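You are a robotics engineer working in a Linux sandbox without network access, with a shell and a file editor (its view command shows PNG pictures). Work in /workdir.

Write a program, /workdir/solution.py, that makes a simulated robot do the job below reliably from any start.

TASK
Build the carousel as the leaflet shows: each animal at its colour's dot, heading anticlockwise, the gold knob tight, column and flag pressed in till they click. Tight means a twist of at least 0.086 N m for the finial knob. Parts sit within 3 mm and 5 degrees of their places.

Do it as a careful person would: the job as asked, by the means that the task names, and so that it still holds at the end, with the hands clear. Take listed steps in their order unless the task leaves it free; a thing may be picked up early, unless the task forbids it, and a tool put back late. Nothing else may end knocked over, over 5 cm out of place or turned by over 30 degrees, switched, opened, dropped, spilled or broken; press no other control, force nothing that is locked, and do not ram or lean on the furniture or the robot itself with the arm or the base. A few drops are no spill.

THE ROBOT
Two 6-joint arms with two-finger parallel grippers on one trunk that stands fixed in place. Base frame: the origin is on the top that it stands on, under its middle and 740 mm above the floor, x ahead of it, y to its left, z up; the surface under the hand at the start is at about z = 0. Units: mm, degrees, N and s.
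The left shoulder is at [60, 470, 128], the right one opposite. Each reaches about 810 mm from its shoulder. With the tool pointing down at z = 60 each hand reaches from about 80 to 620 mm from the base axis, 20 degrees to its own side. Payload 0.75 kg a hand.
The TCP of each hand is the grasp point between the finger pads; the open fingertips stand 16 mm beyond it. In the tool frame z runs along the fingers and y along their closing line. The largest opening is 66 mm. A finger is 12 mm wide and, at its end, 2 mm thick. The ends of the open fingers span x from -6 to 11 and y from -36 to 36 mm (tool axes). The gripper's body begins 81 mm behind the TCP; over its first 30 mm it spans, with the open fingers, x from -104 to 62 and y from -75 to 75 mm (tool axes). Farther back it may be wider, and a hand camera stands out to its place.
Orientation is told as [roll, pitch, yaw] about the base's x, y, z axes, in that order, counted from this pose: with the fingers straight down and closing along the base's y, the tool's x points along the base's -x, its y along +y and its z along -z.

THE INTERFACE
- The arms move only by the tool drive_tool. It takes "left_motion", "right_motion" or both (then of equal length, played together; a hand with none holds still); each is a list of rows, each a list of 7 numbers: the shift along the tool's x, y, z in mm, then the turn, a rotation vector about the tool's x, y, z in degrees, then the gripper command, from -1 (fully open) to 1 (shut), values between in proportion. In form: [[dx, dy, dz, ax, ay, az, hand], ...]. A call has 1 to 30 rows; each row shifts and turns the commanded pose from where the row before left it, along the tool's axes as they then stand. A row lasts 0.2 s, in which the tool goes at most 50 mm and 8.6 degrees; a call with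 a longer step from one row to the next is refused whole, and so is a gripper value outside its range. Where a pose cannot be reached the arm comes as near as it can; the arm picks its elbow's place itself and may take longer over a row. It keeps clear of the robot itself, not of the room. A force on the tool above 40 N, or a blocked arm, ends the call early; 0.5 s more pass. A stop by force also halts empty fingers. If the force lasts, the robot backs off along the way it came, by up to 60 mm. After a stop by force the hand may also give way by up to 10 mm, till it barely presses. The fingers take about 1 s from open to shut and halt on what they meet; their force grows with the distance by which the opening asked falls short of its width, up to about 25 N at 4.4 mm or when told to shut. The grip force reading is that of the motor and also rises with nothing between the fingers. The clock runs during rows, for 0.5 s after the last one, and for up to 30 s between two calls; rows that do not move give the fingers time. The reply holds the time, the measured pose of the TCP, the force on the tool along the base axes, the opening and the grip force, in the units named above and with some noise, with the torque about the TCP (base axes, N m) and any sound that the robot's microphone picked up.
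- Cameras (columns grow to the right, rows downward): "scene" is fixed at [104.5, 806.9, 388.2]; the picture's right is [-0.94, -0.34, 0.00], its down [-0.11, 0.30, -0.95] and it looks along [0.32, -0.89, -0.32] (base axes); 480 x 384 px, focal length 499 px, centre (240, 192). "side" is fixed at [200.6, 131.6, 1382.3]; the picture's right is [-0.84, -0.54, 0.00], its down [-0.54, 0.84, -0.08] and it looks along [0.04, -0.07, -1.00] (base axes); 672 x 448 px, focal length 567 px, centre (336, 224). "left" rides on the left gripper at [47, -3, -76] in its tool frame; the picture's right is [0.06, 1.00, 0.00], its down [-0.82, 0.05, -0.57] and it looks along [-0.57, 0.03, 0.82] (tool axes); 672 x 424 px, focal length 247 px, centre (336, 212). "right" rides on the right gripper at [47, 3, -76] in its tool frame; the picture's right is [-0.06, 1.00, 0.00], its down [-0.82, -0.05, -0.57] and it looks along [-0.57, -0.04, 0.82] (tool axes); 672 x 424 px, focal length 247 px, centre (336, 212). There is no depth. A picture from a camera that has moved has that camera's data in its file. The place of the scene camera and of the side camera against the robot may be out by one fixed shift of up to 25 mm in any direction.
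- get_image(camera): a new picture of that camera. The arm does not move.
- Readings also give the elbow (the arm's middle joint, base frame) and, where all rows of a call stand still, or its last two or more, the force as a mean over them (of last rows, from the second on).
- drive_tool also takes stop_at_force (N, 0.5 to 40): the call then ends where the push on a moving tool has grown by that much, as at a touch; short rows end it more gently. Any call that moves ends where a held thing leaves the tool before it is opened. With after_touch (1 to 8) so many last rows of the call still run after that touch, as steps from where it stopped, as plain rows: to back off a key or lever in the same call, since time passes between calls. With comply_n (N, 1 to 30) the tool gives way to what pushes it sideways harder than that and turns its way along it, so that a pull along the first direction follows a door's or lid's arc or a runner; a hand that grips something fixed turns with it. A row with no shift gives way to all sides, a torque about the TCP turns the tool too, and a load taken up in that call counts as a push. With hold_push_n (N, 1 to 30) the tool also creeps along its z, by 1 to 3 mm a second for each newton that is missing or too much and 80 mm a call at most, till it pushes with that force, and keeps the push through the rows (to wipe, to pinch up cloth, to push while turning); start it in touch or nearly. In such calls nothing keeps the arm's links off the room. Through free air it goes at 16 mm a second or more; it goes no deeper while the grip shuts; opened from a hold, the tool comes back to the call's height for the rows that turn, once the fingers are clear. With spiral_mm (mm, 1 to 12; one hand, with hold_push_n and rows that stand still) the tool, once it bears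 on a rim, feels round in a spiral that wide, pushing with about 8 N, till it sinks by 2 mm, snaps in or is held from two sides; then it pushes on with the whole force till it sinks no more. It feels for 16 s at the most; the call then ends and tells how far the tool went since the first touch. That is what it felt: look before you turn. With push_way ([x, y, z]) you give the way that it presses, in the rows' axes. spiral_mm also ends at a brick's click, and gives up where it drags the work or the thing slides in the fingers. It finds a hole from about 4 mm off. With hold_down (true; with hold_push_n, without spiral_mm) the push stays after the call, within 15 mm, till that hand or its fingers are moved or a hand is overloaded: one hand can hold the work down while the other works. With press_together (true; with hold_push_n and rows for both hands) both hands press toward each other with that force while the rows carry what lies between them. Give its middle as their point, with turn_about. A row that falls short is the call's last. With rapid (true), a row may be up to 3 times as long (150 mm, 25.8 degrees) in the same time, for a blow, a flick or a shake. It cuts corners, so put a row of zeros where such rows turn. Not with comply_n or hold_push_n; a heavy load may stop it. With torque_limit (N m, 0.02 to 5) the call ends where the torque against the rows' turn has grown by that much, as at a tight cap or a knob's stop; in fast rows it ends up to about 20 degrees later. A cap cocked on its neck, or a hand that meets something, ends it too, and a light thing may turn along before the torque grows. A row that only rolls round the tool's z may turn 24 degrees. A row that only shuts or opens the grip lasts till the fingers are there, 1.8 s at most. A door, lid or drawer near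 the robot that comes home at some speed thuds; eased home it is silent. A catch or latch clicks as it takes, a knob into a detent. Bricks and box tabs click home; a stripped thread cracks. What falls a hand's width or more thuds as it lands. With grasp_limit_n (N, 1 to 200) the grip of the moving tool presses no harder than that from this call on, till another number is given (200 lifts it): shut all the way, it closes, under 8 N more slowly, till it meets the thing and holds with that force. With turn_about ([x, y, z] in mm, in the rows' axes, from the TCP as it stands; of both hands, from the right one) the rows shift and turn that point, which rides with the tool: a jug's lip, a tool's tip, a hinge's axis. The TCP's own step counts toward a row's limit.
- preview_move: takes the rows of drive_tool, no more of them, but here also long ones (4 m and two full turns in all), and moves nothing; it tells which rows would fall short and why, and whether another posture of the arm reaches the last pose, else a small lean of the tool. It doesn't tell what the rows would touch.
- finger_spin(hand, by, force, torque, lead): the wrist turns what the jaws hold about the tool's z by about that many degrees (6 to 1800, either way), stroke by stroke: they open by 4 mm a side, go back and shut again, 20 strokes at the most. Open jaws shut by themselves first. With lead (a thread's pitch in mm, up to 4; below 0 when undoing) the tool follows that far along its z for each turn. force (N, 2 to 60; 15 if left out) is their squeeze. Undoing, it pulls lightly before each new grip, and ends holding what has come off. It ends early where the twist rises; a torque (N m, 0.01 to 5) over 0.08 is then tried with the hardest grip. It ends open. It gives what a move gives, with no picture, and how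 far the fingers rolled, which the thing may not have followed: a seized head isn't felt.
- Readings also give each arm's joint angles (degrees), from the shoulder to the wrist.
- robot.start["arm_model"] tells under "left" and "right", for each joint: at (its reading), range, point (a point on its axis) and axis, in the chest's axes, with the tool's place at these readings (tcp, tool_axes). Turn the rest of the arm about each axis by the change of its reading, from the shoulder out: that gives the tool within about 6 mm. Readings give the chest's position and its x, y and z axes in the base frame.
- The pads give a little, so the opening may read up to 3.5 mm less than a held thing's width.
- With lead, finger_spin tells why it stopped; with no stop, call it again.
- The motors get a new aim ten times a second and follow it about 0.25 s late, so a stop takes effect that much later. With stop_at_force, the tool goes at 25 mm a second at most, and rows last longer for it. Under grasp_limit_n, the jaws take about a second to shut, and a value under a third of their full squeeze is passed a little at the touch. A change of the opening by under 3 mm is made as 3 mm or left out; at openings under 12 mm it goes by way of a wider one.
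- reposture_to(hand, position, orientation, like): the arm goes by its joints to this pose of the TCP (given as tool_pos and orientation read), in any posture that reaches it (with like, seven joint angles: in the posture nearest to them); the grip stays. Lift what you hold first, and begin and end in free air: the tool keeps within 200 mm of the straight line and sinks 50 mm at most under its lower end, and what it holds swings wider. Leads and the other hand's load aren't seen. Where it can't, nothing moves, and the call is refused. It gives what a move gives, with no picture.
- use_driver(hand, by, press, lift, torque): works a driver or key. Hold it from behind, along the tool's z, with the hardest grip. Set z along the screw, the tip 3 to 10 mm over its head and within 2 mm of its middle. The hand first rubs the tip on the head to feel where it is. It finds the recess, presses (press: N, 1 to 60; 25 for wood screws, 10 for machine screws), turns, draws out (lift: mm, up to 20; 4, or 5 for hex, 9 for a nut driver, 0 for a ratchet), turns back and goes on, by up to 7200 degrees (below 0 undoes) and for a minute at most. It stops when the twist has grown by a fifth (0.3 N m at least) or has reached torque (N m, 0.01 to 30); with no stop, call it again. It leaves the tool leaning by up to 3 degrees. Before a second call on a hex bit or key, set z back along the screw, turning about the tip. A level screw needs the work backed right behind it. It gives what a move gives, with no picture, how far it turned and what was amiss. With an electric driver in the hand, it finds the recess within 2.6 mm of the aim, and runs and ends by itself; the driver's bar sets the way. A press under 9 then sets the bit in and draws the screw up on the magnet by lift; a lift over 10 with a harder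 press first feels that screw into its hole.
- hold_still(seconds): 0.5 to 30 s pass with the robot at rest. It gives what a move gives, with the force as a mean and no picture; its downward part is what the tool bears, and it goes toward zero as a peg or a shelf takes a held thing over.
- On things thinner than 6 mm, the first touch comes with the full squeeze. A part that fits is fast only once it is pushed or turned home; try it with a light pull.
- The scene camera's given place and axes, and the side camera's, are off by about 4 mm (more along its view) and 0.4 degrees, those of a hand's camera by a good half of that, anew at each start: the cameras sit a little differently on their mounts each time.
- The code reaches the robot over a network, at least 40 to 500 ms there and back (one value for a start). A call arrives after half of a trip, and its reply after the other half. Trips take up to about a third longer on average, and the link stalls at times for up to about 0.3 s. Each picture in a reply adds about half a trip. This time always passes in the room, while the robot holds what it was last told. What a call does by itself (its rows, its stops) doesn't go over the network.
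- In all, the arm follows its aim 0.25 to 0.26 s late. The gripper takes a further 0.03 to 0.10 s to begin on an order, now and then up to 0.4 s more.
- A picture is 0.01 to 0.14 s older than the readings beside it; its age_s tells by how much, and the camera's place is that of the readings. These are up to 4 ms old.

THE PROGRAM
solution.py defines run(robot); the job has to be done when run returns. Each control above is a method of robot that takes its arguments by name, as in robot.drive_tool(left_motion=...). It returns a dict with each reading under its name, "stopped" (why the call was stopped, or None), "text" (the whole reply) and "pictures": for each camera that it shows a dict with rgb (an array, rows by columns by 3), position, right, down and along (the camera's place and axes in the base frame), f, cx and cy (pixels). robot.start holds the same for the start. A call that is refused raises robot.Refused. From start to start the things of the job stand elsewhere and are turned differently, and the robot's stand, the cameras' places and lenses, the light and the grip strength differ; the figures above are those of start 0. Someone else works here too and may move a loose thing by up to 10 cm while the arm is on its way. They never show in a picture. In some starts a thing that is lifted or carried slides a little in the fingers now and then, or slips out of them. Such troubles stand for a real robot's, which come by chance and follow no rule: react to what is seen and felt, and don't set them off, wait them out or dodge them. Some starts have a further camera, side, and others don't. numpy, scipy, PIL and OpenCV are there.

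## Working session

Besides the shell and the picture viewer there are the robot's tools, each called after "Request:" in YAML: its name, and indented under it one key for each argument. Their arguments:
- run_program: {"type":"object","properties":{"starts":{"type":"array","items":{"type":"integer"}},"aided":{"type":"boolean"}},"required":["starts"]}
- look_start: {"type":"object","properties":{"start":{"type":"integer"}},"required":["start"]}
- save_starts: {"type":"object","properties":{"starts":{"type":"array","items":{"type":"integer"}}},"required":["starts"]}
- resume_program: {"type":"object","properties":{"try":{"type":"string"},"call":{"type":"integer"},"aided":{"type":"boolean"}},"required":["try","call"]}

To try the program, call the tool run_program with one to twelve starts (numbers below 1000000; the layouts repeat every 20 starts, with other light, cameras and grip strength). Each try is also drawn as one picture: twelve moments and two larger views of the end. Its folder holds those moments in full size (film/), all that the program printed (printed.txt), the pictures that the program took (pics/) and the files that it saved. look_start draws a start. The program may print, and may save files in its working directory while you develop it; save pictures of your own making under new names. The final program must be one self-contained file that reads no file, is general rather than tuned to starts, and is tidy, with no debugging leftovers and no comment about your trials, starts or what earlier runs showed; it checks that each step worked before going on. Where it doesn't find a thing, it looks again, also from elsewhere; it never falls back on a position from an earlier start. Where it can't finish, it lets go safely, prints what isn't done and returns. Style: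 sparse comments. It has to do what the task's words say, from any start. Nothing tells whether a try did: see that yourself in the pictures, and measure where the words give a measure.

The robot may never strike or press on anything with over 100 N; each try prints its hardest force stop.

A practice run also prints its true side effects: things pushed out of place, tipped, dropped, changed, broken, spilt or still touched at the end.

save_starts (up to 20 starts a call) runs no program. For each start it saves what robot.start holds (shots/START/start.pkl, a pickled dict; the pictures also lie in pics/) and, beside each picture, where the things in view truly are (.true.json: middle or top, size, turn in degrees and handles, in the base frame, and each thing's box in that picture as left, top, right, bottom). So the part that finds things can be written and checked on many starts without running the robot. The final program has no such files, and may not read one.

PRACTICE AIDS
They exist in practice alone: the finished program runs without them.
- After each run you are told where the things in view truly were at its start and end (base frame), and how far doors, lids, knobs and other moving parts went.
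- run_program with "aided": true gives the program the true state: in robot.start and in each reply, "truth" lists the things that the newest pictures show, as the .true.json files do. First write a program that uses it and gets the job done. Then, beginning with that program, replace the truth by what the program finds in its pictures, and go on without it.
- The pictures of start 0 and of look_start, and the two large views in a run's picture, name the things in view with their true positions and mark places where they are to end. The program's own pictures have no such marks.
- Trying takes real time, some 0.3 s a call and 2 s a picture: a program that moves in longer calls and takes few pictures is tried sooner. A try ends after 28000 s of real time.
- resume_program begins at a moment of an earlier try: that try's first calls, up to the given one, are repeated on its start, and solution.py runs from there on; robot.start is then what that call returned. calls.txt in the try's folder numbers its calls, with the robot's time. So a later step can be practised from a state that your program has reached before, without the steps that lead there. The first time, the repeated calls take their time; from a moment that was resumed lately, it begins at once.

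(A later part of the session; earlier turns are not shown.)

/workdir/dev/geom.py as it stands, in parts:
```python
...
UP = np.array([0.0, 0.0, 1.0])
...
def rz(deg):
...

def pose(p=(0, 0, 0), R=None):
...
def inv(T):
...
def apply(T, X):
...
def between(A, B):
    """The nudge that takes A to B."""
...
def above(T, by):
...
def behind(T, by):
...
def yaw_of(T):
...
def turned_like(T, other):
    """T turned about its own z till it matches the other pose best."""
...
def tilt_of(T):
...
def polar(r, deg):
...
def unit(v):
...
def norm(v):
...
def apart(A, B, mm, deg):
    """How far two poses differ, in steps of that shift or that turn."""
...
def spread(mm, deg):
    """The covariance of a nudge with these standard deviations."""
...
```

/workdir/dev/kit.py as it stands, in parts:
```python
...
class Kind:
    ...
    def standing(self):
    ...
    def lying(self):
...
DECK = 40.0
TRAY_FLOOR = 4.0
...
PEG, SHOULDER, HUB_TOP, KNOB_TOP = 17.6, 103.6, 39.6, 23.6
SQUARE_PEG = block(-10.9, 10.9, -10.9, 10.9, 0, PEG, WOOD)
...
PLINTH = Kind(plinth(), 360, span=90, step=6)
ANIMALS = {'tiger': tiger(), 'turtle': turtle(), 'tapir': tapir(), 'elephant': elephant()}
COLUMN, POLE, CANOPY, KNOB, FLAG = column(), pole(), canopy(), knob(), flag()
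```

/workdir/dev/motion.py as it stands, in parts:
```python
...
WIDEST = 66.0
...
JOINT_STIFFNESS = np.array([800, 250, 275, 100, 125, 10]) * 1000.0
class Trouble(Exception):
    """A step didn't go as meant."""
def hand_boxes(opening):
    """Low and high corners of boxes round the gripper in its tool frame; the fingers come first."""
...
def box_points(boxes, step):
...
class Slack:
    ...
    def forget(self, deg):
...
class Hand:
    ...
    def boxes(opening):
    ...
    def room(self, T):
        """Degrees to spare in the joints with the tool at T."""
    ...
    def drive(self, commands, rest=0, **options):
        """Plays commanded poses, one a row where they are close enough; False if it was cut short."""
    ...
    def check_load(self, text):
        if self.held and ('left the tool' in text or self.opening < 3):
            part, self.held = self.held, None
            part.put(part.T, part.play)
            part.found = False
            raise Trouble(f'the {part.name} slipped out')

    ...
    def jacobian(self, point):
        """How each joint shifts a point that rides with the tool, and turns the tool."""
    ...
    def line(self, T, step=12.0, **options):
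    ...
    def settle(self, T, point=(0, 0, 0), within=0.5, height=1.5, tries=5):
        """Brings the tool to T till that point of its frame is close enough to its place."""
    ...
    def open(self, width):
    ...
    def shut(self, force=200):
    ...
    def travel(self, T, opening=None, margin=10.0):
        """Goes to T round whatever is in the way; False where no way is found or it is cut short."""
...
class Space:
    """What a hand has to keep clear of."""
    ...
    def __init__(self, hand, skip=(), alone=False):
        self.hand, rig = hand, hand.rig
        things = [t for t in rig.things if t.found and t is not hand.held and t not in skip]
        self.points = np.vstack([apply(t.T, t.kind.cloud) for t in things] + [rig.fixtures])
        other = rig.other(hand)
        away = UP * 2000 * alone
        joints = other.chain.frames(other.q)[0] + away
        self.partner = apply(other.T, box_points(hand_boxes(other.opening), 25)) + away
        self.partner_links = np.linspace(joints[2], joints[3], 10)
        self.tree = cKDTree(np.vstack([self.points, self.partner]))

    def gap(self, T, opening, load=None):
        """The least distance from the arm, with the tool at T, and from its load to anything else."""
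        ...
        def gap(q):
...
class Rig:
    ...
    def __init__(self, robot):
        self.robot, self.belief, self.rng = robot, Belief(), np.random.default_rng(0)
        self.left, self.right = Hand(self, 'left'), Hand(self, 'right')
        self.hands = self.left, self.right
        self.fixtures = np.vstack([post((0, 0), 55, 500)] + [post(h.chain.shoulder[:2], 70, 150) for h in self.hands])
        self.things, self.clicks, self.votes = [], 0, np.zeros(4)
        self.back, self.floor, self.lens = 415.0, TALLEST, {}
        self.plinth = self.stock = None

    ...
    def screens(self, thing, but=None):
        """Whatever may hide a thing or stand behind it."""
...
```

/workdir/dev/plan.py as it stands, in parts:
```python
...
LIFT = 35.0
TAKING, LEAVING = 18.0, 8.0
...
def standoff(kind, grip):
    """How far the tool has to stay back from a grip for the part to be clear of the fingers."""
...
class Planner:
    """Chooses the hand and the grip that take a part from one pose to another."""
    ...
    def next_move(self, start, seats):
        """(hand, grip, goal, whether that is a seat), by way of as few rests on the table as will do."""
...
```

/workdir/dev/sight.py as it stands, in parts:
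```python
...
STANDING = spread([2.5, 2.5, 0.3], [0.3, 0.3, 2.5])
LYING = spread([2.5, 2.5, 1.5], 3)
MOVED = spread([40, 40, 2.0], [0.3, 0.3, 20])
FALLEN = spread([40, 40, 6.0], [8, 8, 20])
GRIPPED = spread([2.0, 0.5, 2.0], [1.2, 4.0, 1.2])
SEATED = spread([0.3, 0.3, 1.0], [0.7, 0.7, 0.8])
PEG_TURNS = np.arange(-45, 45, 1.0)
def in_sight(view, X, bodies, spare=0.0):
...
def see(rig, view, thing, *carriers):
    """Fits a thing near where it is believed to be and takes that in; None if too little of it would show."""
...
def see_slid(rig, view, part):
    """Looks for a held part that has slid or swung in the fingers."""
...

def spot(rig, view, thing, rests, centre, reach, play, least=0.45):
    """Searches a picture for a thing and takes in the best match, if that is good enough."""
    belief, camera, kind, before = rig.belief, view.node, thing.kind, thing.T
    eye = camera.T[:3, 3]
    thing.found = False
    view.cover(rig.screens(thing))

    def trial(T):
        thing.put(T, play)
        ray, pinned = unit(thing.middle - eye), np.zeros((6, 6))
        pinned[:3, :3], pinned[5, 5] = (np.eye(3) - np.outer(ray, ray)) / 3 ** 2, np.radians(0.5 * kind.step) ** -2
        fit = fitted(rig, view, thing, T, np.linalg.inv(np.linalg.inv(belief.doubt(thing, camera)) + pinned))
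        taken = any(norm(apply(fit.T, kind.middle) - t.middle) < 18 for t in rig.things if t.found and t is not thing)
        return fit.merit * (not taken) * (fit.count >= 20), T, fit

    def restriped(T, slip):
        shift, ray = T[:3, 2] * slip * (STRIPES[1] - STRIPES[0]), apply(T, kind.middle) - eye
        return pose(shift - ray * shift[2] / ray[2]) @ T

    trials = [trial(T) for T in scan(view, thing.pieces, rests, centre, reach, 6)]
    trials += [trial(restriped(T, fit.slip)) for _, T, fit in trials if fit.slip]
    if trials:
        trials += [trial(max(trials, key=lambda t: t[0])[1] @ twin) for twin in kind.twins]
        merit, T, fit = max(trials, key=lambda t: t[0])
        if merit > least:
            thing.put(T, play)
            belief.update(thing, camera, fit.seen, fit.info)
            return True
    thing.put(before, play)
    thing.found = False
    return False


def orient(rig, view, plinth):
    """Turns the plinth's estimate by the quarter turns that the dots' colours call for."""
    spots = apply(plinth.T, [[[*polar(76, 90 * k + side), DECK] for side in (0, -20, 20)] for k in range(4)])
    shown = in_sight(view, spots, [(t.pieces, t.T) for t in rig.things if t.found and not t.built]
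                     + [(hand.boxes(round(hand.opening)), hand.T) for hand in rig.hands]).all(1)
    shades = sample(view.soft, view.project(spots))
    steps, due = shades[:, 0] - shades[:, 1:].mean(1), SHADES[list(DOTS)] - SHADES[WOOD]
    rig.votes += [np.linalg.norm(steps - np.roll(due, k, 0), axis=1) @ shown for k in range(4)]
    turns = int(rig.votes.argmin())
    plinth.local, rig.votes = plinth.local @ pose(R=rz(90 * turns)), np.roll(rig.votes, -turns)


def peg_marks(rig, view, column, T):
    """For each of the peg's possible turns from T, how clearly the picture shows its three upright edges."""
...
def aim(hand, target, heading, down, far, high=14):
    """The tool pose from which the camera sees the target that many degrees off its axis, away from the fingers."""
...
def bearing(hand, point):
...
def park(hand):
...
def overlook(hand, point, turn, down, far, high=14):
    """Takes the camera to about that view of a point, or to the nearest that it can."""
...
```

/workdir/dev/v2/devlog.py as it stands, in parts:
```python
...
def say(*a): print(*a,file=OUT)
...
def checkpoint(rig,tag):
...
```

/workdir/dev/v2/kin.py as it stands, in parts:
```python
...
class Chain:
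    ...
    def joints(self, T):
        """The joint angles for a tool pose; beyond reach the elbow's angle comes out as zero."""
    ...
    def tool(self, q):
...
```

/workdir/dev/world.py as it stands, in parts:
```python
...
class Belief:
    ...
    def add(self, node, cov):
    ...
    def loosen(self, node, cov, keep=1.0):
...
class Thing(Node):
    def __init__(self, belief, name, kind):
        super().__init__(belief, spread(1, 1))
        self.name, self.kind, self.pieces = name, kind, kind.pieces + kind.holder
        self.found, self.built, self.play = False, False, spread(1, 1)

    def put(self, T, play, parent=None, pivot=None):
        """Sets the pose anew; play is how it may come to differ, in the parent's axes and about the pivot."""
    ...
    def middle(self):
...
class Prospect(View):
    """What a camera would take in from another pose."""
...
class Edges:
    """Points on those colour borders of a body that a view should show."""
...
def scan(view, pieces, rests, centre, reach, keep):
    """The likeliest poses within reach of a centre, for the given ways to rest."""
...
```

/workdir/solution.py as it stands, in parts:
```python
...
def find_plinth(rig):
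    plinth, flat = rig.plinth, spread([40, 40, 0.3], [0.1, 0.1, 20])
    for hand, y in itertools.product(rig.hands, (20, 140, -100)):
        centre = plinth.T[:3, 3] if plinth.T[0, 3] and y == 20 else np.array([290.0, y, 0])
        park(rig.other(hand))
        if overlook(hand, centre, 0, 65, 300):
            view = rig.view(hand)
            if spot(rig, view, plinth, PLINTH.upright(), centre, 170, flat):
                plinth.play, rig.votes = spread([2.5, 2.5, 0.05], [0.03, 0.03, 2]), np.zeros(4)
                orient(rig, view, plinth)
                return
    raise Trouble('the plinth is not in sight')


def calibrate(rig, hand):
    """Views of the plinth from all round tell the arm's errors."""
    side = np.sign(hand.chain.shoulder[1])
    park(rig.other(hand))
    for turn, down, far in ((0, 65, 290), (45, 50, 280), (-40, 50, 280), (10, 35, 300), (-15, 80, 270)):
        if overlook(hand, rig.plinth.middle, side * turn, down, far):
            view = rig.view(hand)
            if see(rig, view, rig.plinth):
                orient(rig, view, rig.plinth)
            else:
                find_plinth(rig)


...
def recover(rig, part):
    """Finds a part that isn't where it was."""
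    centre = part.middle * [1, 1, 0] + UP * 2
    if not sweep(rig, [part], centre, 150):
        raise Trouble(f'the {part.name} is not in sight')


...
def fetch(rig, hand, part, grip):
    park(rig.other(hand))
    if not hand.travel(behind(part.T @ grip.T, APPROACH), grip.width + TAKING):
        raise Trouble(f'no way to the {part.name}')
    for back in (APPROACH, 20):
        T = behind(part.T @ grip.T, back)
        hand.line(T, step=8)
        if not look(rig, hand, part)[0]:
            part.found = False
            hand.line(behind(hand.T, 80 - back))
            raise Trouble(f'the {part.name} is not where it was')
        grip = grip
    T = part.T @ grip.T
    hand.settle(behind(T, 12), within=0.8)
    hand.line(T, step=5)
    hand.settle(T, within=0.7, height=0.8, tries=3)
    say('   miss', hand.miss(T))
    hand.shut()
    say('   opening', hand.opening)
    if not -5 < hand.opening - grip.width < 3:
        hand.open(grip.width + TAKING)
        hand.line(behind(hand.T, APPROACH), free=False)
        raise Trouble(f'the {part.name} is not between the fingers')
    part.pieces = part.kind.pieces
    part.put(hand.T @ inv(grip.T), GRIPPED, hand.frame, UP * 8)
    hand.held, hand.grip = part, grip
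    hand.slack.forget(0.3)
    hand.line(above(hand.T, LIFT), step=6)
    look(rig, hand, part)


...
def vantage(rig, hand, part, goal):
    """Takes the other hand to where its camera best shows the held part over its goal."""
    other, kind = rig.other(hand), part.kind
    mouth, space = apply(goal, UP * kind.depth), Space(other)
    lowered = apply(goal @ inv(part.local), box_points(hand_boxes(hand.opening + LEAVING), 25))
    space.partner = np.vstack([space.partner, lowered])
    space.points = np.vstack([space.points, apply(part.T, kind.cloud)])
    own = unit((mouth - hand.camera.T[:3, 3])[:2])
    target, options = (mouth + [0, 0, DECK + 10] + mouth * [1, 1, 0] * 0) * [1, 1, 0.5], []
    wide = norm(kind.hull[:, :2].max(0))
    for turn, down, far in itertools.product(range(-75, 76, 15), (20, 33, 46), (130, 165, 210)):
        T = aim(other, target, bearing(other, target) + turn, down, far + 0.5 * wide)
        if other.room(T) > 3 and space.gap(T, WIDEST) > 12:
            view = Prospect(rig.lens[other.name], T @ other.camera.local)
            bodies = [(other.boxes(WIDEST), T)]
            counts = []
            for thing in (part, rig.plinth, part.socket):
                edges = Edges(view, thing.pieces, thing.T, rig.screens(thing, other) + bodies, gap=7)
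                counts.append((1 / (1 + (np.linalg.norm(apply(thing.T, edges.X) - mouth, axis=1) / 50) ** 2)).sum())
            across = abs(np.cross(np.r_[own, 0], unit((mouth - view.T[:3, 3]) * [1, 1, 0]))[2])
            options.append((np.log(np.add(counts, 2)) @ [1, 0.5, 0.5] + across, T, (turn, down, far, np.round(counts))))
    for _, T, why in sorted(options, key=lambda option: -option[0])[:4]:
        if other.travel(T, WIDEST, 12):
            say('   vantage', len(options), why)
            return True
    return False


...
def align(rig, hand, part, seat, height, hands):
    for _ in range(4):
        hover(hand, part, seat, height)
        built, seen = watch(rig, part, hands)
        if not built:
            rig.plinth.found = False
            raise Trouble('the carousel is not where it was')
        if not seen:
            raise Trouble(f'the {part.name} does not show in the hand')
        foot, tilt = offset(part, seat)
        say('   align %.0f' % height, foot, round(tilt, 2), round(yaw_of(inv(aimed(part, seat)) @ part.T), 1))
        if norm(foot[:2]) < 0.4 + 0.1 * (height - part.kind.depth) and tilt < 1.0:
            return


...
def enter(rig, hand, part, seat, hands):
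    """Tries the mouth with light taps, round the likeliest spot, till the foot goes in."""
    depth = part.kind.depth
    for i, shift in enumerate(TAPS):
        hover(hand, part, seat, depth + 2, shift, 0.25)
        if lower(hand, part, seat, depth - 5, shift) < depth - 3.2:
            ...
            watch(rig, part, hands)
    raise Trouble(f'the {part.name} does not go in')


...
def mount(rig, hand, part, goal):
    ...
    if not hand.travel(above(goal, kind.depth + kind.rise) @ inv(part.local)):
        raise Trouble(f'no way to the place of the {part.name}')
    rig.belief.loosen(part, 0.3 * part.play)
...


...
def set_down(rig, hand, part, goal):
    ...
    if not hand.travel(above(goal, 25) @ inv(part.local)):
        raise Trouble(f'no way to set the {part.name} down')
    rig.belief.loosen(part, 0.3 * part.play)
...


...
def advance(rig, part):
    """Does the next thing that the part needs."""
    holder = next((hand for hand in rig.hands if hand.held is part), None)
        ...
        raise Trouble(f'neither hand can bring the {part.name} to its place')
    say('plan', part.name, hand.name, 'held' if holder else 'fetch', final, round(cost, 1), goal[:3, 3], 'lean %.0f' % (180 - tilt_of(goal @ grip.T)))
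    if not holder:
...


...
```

```bash
cd /workdir/dev; python3 - <<'E'
s=open('sight.py').read()
s=s.replace('''    shown = in_sight(view, spots, [(t.pieces, t.T) for t in rig.things if t.found and not t.built]
                     + [(hand.boxes(round(hand.opening)), hand.T) for hand in rig.hands]).all(1)
''','''    shown = in_sight(view, spots, rig.screens(plinth)).all(1)
''')
s=s.replace('''def spot(rig, view, thing, rests, centre, reach, play, least=0.45):
    """Searches a picture for a thing and takes in the best match, if that is good enough."""''','''def spot(rig, view, thing, regions, play, least=0.45):
    """Searches regions (rests, centre, reach) for a thing and takes in the best match, if that is good enough."""''')
s=s.replace("for T in scan(view, thing.pieces, rests, centre, reach, 6)]","for region in regions for T in scan(view, thing.pieces, *region, 6)]")
s=s.replace('''    belief, camera, kind, before = rig.belief, view.node, thing.kind, thing.T
    eye = camera.T[:3, 3]
''','''    belief, camera, kind = rig.belief, view.node, thing.kind
    eye, before = camera.T[:3, 3], (thing.T, thing.play, thing.parent)
''').replace("    thing.put(before, play)\n","    thing.put(*before)\n")
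open('sight.py','w').write(s)
s=open('world.py').read()
s=s.replace("        self.found, self.built, self.play = False, False, spread(1, 1)","        self.found = self.missed = self.built = False\n        self.play = spread(1, 1)")
open('world.py','w').write(s)
s=open('motion.py').read()
s=s.replace("if t.found and t is not hand.held and t not in skip]","if (t.found or t.missed) and t is not hand.held and t not in skip]")
s=s.replace("            part.found = False\n            raise Trouble(f'the {part.name} slipped","            part.found = part.missed = False\n            raise Trouble(f'the {part.name} slipped")
open('motion.py','w').write(s)
E
cat > task.py <<'E'
from plan import *


# ---------------------------------------------------------------- finding the parts

SWEEP = ((10, 55, 0, 0), (45, 55, 0, 0), (-25, 60, -60, -50), (25, 70, -80, 40), (-5, 45, 20, -90), (55, 50, -30, 60))


def lose(part):
    part.found, part.missed, part.built, part.views = False, True, False, 0


def sweep(rig, hand, parts, centre, fallen=False):
    """Looks at a region from one side after another till each of these parts has shown twice."""
    park(rig.other(hand))
    for turn, down, x, y in SWEEP:
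        unsure = [part for part in parts if not part.found or part.views < 2]
        if not unsure:
            break
        target = centre + [x, y * hand.side, 0]
        if all(part.found for part in unsure):
            target = np.mean([part.T[:3, 3] for part in unsure], 0)
        if not overlook(hand, target, turn, down, 300, 20):
            continue
        view = rig.view(hand)
        see(rig, view, rig.plinth)
        for part in rig.parts:
            seen = see(rig, view, part) if part.found and not part.built else None
            part.views += bool(seen)
            if seen is False and part.views < 2 and part in parts:
                lose(part)
        for part in parts:
            if not part.found:
                seek(rig, view, part, centre, fallen)
    return all(part.found and part.views > 1 for part in parts)


def seek(rig, view, part, centre, fallen):
    rests = [part.kind.standing()] + [part.kind.lying()] * (fallen and bool(part.kind.falls))
    regions = [(way, centre * [1, 1, 0] + 2 * UP, 180) for way in rests]
    if fallen and norm(rig.plinth.T[:2, 3] - centre[:2]) < 240:
        regions += [(way, rig.plinth.T[:3, 3] + DECK * UP, 75) for way in rests]
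    if spot(rig, view, part, regions, FALLEN if fallen else MOVED):
        away = np.r_[unit((part.middle - view.node.T[:3, 3]) * [1, 1, fallen]), 0, 0, 0]
        rig.belief.loosen(part, np.outer(away, away) * 7 ** 2)
        part.play, part.views = LYING if fallen else STANDING, 1


def find_carousel(rig):
    """Goes by the plinth, or by the canopy once that hides it."""
    plinth, flat = rig.plinth, spread([40, 40, 0.3], [0.1, 0.1, 20])
    mark = rig.canopy if rig.canopy.built else plinth
    known, above_table = plinth.T, UP * mark.T[2, 3]
    for y, hand in itertools.product((0, 120, -120), [hand for hand in rig.hands if not hand.held]):
        centre = known[:3, 3] + [0, y, 0] + above_table
        park(rig.other(hand))
        if not overlook(hand, centre, 0, 65 - 20 * (mark is not plinth), 320):
            continue
        view = rig.view(hand)
        if spot(rig, view, mark, [(mark.kind.standing(), centre, 170)], flat, 0.55):
            if mark is plinth:
                rig.votes = np.zeros(4)
                orient(rig, view, plinth)
            else:
                T, seat = mark.T, min(mark.seats, key=lambda seat: abs(yaw_of(inv(mark.T) @ known @ seat)))
                plinth.put(T @ inv(seat), STANDING)
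                mark.put(T, SEATED, plinth)
            plinth.play = spread([2.5, 2.5, 0.05], [0.03, 0.03, 2])
            return
    raise Trouble('the plinth is not in sight')


def calibrate(rig, hand):
    """Views of the plinth from all round tell the arm's errors."""
    park(rig.other(hand))
    for turn, down, far in ((0, 65, 290), (45, 50, 280), (-40, 50, 280), (10, 35, 300), (-15, 80, 270)):
        if overlook(hand, rig.plinth.middle, turn, down, far):
            view = rig.view(hand)
            if see(rig, view, rig.plinth):
                orient(rig, view, rig.plinth)
            else:
                find_carousel(rig)


def survey(rig):
    find_carousel(rig)
    for hand in rig.hands:
        calibrate(rig, hand)
        sweep(rig, hand, [part for part in rig.parts if part.side == hand.side], np.array([300, 270 * hand.side, 0]))
    for hand, y in itertools.product(rig.hands, (130, 380, 270)):
        missing = [part for part in rig.parts if part.views < 2]
        if missing:
            sweep(rig, hand, missing, np.array([280, y * hand.side, 0]))
    if not all(part.found for part in rig.parts):
        raise Trouble('not all parts are in sight')
    clouds = np.vstack([apply(part.T, part.kind.cloud) for part in rig.parts])
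    rig.stock, rig.back = clouds[:, :2], max(400, clouds[:, 0].max(), rig.plinth.T[0, 3] + 90) + 15
    rig.floor = TRAY_FLOOR


def recover(rig, part):
    """Finds a part that isn't where it was, and checks on its neighbours."""
    last = part.middle * [1, 1, 0]
    near = [p for p in rig.parts if p is part or not p.built and norm(p.middle[:2] - last[:2]) < 200]
    for p in near:
        p.views = min(p.views, 1)
    places = sorted(itertools.product((150, 340), (-420, -210, 0, 210, 420), [0]), key=lambda p: norm(p - last))
    for centre in [last, last] + places:
        centre = np.clip(centre, [150, -450, 0], [400, 450, 0])
        hand = min(rig.hands, key=lambda hand: norm(hand.chain.shoulder - centre))
        sweep(rig, hand, near, centre, True)
        near = [part]
        if part.found and part.views > 1:
            return
    raise Trouble(f'the {part.name} is not in sight')


# ---------------------------------------------------------------- taking and leaving

def fetch(rig, hand, part, grip):
    planned, far, wide = part.T, standoff(part.kind, grip), grip.width + TAKING

    def grasp():
        return (part.T if part.kind.period else turned_like(part.T, planned)) @ grip.T

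    park(rig.other(hand))
    if not hand.travel(behind(grasp(), far), wide):
        raise Trouble(f'no way to the {part.name}')
    for back in (far, 20):
        hand.line(behind(grasp(), back), step=8)
        if see(rig, rig.view(hand), part) is False:
            lose(part)
        if not part.found or apart(grasp(), planned @ grip.T, 25, 25) > 1:
            hand.line(behind(hand.T, far + 15 - back))
            raise Trouble(f'the {part.name} is not where it was')
    T = grasp()
    hand.settle(behind(T, 12), within=0.8, tries=3)
    hand.line(T, step=5)
    hand.settle(T, within=0.8, height=0.8, tries=2)
    say('   miss', hand.miss(T))
    hand.shut()
    say('   opening', hand.opening)
    if not -5 < hand.opening - grip.width < 3:
        hand.open(wide)
        hand.line(behind(hand.T, far), free=False)
        lose(part)
        raise Trouble(f'the {part.name} is not between the fingers')
    part.pieces, part.squared, part.marks = part.kind.pieces, False, 0
    part.put(hand.T @ inv(grip.T), GRIPPED, hand.frame, UP * 8)
    hand.held, hand.grip = part, grip
    hand.slack.forget(0.3)
    hand.line(above(hand.T, LIFT), step=6)
    see(rig, rig.view(hand), part)


def lower(hand, part, goal, height, mouth, step=1.2, point=0.0):
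    """Lowers a part in straight steps, steering a point of its axis, to a height over the goal; False if blocked."""
    out = unit((goal[:3, 3] - hand.chain.shoulder) * [1, 1, 0])
    across, calm, pushed, pauses, last = np.cross(UP, out), 2.0, 0.0, 5, None
    while True:
        z, miss = part.T[2, 3], apply(goal, UP * point) - apply(part.T, UP * point)
        over, sideways, down = z - goal[2, 3] - mouth, miss @ across, step
        say('   . %5.1f r%5.1f t%5.1f F %.1f' % (over, miss @ out, sideways, hand.force[2]))
        if over + mouth < height + 0.4:
            return True
        if over > 1.5:
            calm = np.clip(hand.force[2], calm, 6)
        if hand.force[2] > calm + 3 or pushed > (14 if over > 1.5 else 4.5):
            return False
        if 0.5 < over < 3 and norm(miss[:2]) > 0.8 and pauses:
            down, pauses = 0.3, pauses - 1
        steer = (out * np.clip(0.3 * miss @ out, -0.45, 0.45)
                 + across * np.clip(0.6 * sideways + 0.5 * (sideways - (last or sideways)), -1.2, 1.2))
        if not hand.drive([pose(steer - UP * down) @ hand.command]):
            return False
        sunk, last = z - part.T[2, 3], sideways
        pushed = 0 if sunk > 0.6 * step else pushed + down - sunk


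def release(hand, part):
    hand.line(hand.T, free=False)
    hand.held = None
    part.put(part.T, LYING)
    hand.open(hand.grip.width + LEAVING)
    hand.slack.forget(0.3)
    hand.line(behind(hand.T, standoff(part.kind, hand.grip)), step=6, free=False)


def set_down(rig, hand, part, goal):
    park(rig.other(hand))
    if not hand.travel(above(goal, 25) @ inv(part.local)):
        raise Trouble(f'no way to set the {part.name} down')
    rig.belief.loosen(part, 0.3 * part.play)
    watch(rig, part, [hand], [])
    goal = goal if part.kind.period else turned_like(goal, part.T)
    hand.line(above(goal, 9) @ inv(part.local), step=4)
    lower(hand, part, goal, -5, 2, step=1.5)
    release(hand, part)
    part.views = 2
    if see(rig, rig.view(hand), part) is False:
        lose(part)


# ---------------------------------------------------------------- mounting

def vantage(rig, hand, part, goal):
    """Takes the other hand to where its camera best shows the held part over its goal."""
    other, kind = rig.other(hand), part.kind
    mouth, space = apply(goal, UP * kind.depth), Space(other)
    seated = goal @ inv(part.local)
    skin = box_points(hand_boxes(hand.opening + LEAVING), 25)
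    space.add_partner([apply(T, skin) for T in (seated, behind(seated, standoff(kind, hand.grip)))]
                      + [apply(part.T, kind.cloud)])
    own = unit((mouth - hand.camera.T[:3, 3]) * [1, 1, 0])
    target, wide, options = mouth - UP * 0.25 * (mouth[2] - DECK - 30), norm(kind.hull[:, :2].max(0)), []
    views = itertools.product(range(-75, 76, 15), (18, 30, 42), (125, 160, 205), (14, -2))
    for turn, down, far, high in sorted(views, key=lambda view: view[2]):
        T = aim(other, target, bearing(other, target) + turn, down, far + 0.4 * wide, high)
        if len(options) < 45 and other.room(T) > 3 and space.gap(T, WIDEST) > 12:
            view, shown = Prospect(rig.lens[other.name], T @ other.camera.local), []
            for thing in (part, part.landmarks[-1]):
                edges = Edges(view, thing.pieces, thing.T, rig.screens(thing, other) + [(other.boxes(WIDEST), T)], gap=7)
                shown.append((1 / (1 + (np.linalg.norm(apply(thing.T, edges.X) - mouth, axis=1) / 50) ** 2)).sum())
            crosswise = norm(np.cross(own, unit((mouth - view.T[:3, 3]) * [1, 1, 0])))
            options.append((np.log(np.add(shown, 2)).sum() + crosswise, T))
            options[-1] += ((turn, down, far, high, np.round(shown)),)  # dbg
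    for option in sorted(options, key=lambda option: -option[0])[:4]:
        if other.travel(option[1], WIDEST, 12):
            say('   vantage', len(options), option[2])
            return True
    return False


def watch(rig, part, hands, landmarks):
    """Brings the estimates of the carousel and the part up to date; tells whether the part showed."""
    steady, seen = [], []
    for hand in hands:
        view = rig.view(hand)
        base = [see(rig, view, rig.plinth)]
        steady += base + [see(rig, view, mark, *[rig.plinth] * (not base[0])) for mark in landmarks[1:]]
        seen.append(see(rig, view, part))
    if hand.held is part and not any(seen) and not see_slid(rig, view, part):
        raise Trouble(f'the {part.name} does not show in the hand')
    if landmarks and not any(steady):
        rig.plinth.found = False
        raise Trouble('the carousel is not where it was')
    return any(seen)


def aimed(rig, part, seat):
    """The seat in the base frame; where any turn will do, with the part's present one."""
    goal = rig.plinth.T @ seat
    return turned_like(goal, part.T) if part.spins else goal


def misfit(rig, part, seat):
    """How far the part's foot is beside and over its seat, and by how many degrees it is askew."""
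    d = between(aimed(rig, part, seat), part.T)
    say('   misfit', d[:3], np.degrees(d[3:]))
    return norm(d[:2]), d[2], np.degrees(norm(d[3:]))


def square_up(rig, hand, column, hands):
    """Finds how the column's peg is turned, from views of it at a few turns."""
    start, space = hand.T, Space(hand)
    axis = pose(column.T[:3, 3])
    for turn in (0, -18, 18):
        T = axis @ pose(R=rz(turn)) @ inv(axis) @ start
        if turn == 0 or hand.room(T) > 2 and space.gap(T, hand.opening) > 2 and hand.line(T):
            view = rig.view(hands[0])
            see(rig, view, rig.plinth)
            see(rig, view, column)
            nominal = turned_like(column.T, hand.T @ inv(hand.grip.T))
            column.marks = column.marks + peg_marks(rig, view, column, nominal)
            say('   peg', turn, PEG_TURNS[column.marks.argmax()], np.round(column.marks[::3], 1))
    column.local = inv(hand.T) @ nominal @ pose(R=rz(PEG_TURNS[column.marks.argmax()]))
    column.pieces, column.squared = [SQUARE_PEG] + COLUMN.pieces[1:], True
    rig.belief.loosen(column, np.pad(np.outer(column.local[:3, 2], column.local[:3, 2]), (3, 0)) * np.radians(2) ** 2)


def align(rig, hand, part, seat, hands):
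    """Brings the part upright over the mouth of its seat, coming from above."""
    depth, rise = part.kind.depth, part.kind.rise
    for shares in ((0.6, 0.35), (0.8, 0.4), (0.8, 0.4)):
        for share in shares:
            hand.line(above(aimed(rig, part, seat), depth + share * rise) @ inv(part.local), step=4)
            watch(rig, part, hands, part.landmarks)
            beside, _, askew = misfit(rig, part, seat)
            if askew > 15 or beside > 20:
                raise Trouble(f'the {part.name} is not held as it seemed')
        if askew < 1.3 and beside < 3:
            return
    if askew > 2.5:
        raise Trouble(f'the {part.name} cannot be held upright')


def enter(rig, hand, part, seat, hands):
    """Tries the mouth lightly, at the likeliest spot and then round it, till the foot goes in."""
    kind = part.kind
    for shift in [(0, 0), (0, 0)] + list(polar(0.9, rig.rng.uniform(0, 360) + np.array([0, 120, 240]))):
        align(rig, hand, part, seat, hands)
        goal = pose([*shift, 0]) @ aimed(rig, part, seat)
        checkpoint(rig, 'hover ' + part.name)
        if lower(hand, part, goal, kind.depth - part.bite, kind.depth):
            return goal
        say('   BLOCKED')
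        withdraw(rig, hand, part, seat)
    raise Trouble(f'the {part.name} does not go in')


def withdraw(rig, hand, part, seat):
    rise = (rig.plinth.T @ seat)[2, 3] + part.kind.depth + part.kind.rise - part.T[2, 3]
    hand.line(above(hand.T, max(rise, 0)), step=4, free=False)
    rig.belief.loosen(part, 0.3 * part.play)
    rig.belief.loosen(rig.plinth, 0.1 * rig.plinth.play)


def press(rig, hand, part, goal, force, point):
    """Pushes straight down, making up for the joints' give, till that force is read or a click is heard."""
    chain, clicks, lowest = hand.chain, rig.clicks, goal[2, 3] - 8
    J = hand.jacobian(apply(hand.tool.read @ part.local, UP * point))
    command, free = chain.joints(hand.command), np.array([0.4, 0.4, 0, 0.006, 0.006, 0.006])
    for _ in range(int(force / 2) + 4):
        if rig.clicks > clicks or hand.force[2] > force or norm(hand.force) > 36 or part.T[2, 3] < lowest:
            break
        drift = between(part.T @ pose(UP * point), goal @ pose(UP * point)) * [1, 1, 0, 1, 1, 1]
        say('   p %5.1f' % (part.T[2, 3] - goal[2, 3]), drift[:2], np.degrees(drift[3:]), hand.force)
        steer = np.clip(0.6 * (drift - np.clip(drift, -free, free)), -3 * free, 3 * free)
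        command = command + np.linalg.solve(J, steer) - 2.5 * J[2] / JOINT_STIFFNESS
        if not hand.drive([chain.tool(command)]):
            break
    say('   P %5.1f' % (part.T[2, 3] - goal[2, 3]), hand.force)


def screw(rig, hand, part):
    raise Trouble('no screwing yet')


def mount(rig, hand, part, goal):
    kind, seat = part.kind, inv(rig.plinth.T) @ goal
    park(rig.other(hand))
    if not hand.travel(above(goal, kind.depth + kind.rise) @ inv(part.local)):
        raise Trouble(f'no way to the place of the {part.name}')
    rig.belief.loosen(part, 0.3 * part.play)
    watch(rig, part, [hand], [])
    hands = [rig.other(hand), hand] if vantage(rig, hand, part, rig.plinth.T @ seat) else [hand]
    if kind is COLUMN and not part.squared:
        return square_up(rig, hand, part, hands)
    clicks, point = rig.clicks, inv(part.local)[2, 3] - 8
    try:
        goal = enter(rig, hand, part, seat, hands)
        lower(hand, part, goal, 0.5, kind.depth, 2.2, point)
        checkpoint(rig, 'in ' + part.name)
        if kind is KNOB:
            screw(rig, hand, part)
        elif rig.clicks == clicks:
            press(rig, hand, part, goal, 34 if part.clicks else 6, point)
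            hand.line(hand.T, free=False)
        if part.clicks and rig.clicks == clicks:
            raise Trouble(f'the {part.name} does not click')
        rig.belief.loosen(part, part.play)
        rig.belief.loosen(rig.plinth, 0.2 * rig.plinth.play)
        if hand.held and not part.clicks:
            watch(rig, part, hands, part.landmarks)
            beside, over, askew = misfit(rig, part, seat)
            if beside > 3 or over > 3 or askew > 6:
                raise Trouble(f'the {part.name} does not go home')
    except Trouble:
        if hand.held:
            part.squared = False
            withdraw(rig, hand, part, seat)
        raise
    release(hand, part)
    left = part.T
    part.put(aimed(rig, part, seat), SEATED * (0.1 if part.clicks else 1), rig.plinth)
    part.built, part.seat = True, seat
    if not (watch(rig, part, hands, part.landmarks) and is_seated(rig, part)) and not part.clicks:
        part.put(left, LYING)
        lose(part)
        raise Trouble(f'the {part.name} does not sit in its place')


def is_seated(rig, part):
    beside, over, askew = misfit(rig, part, part.seat)
    return np.hypot(beside, over) < 2.8 and askew < 4.5


# ---------------------------------------------------------------- the job

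class Part(Thing):
    """It goes to any turn of its seat on the plinth that looks the same; bite is the depth that tells it has entered."""

    def __init__(self, rig, name, kind, side, seat, landmarks=(), period=None, clicks=False, bite=4.5):
        super().__init__(rig.belief, name, kind)
        period = kind.period if period is None else period
        self.side, self.clicks, self.bite, self.spins = side, clicks, bite, not period
        self.seats = [seat @ pose(R=rz(yaw)) for yaw in range(0, 360, period or 15)]
        self.landmarks, self.views = [rig.plinth, *landmarks], 0
        self.seat = self.squared = self.marks = None
        rig.things.append(self)
        rig.parts.append(self)


def lay_out(rig):
    """The parts in the leaflet's order."""
    rig.plinth = Thing(rig.belief, 'plinth', PLINTH)
    rig.plinth.local, rig.plinth.built = pose([290, 20, 0]), True
    rig.things.append(rig.plinth)
    shoulder = DECK - PEG + SHOULDER
    column = Part(rig, 'column', COLUMN, -1, pose(UP * (DECK - PEG)), period=90, clicks=True)
    for k, (name, kind) in enumerate(ANIMALS.items()):
        Part(rig, name, kind, 1, pose([*polar(55, 90 * k), DECK - kind.depth], rz(90 * k + 90)))
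    for k in range(4):
        Part(rig, 'pole', POLE, 1, pose([*polar(75, 90 * k + 45), DECK - POLE.depth]))
    canopy = rig.canopy = Part(rig, 'canopy', CANOPY, -1, pose(UP * shoulder), [column])
    knob = Part(rig, 'knob', KNOB, -1, pose(UP * (shoulder + HUB_TOP)), [column, canopy], bite=2.5)
    Part(rig, 'flag', FLAG, -1, pose(UP * (shoulder + HUB_TOP + KNOB_TOP - FLAG.depth)), [canopy, knob],
         period=0, clicks=True, bite=3.5)


def in_order(rig):
    """Within a step of the leaflet, the place farthest from the left arm comes first."""
    def near(part):
        return -norm((rig.plinth.T @ part.seats[0])[:3, 3] - rig.left.chain.shoulder)

    parts = rig.parts
    return parts[:1] + sorted(parts[1:5], key=near) + sorted(parts[5:9], key=near) + parts[9:]


def advance(rig, part):
    """Does the next thing that the part needs."""
    if not rig.plinth.found:
        return find_carousel(rig)
    if not part.found:
        return recover(rig, part)
    held = any(hand.held is part for hand in rig.hands)
    seats = [rig.plinth.T @ seat for seat in part.seats]
    if part.kind is COLUMN and not (held and part.squared):
        seats = [seats[0] @ pose(R=rz(yaw)) for yaw in range(0, 360, 15)]
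    hand, grip, goal, final = Planner(rig, part).next_move(None if held else part.T, seats)
    say('plan', part.name, hand.name, 'held' if held else 'fetch', final, goal[:3, 3], 'lean %.0f' % (180 - tilt_of(goal @ grip.T)), 't=%.0f' % rig.time)
    if not held:
        fetch(rig, hand, part, grip)
    elif final:
        mount(rig, hand, part, goal)
    else:
        set_down(rig, hand, part, goal)


def build(rig, parts):
    for part in parts:
        troubles = 0
        for _ in range(30):
            if part.built or troubles > 7:
                break
            try:
                advance(rig, part)
            except Trouble as trouble:
                say('TROUBLE', trouble)
                troubles += 1
        if not part.built:
            return
        checkpoint(rig, 'done ' + part.name)
E
python3 - <<'E'
s=open('motion.py').read()
s=s.replace('''        self.tree = cKDTree(np.vstack([self.points, self.partner]))

''','''        self.add_partner([])

    def add_partner(self, clouds):
        self.partner = np.vstack([self.partner, *clouds])
        self.tree = cKDTree(np.vstack([self.points, self.partner]))

''')
s=s.replace("self.things, self.clicks, self.votes = [], 0, np.zeros(4)","self.things, self.parts, self.clicks, self.votes = [], [], 0, np.zeros(4)")
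s=s.replace("self.plinth = self.stock = None","self.plinth = self.canopy = self.stock = None")
open('motion.py','w').write(s)
E
```

```text
(no output)
```

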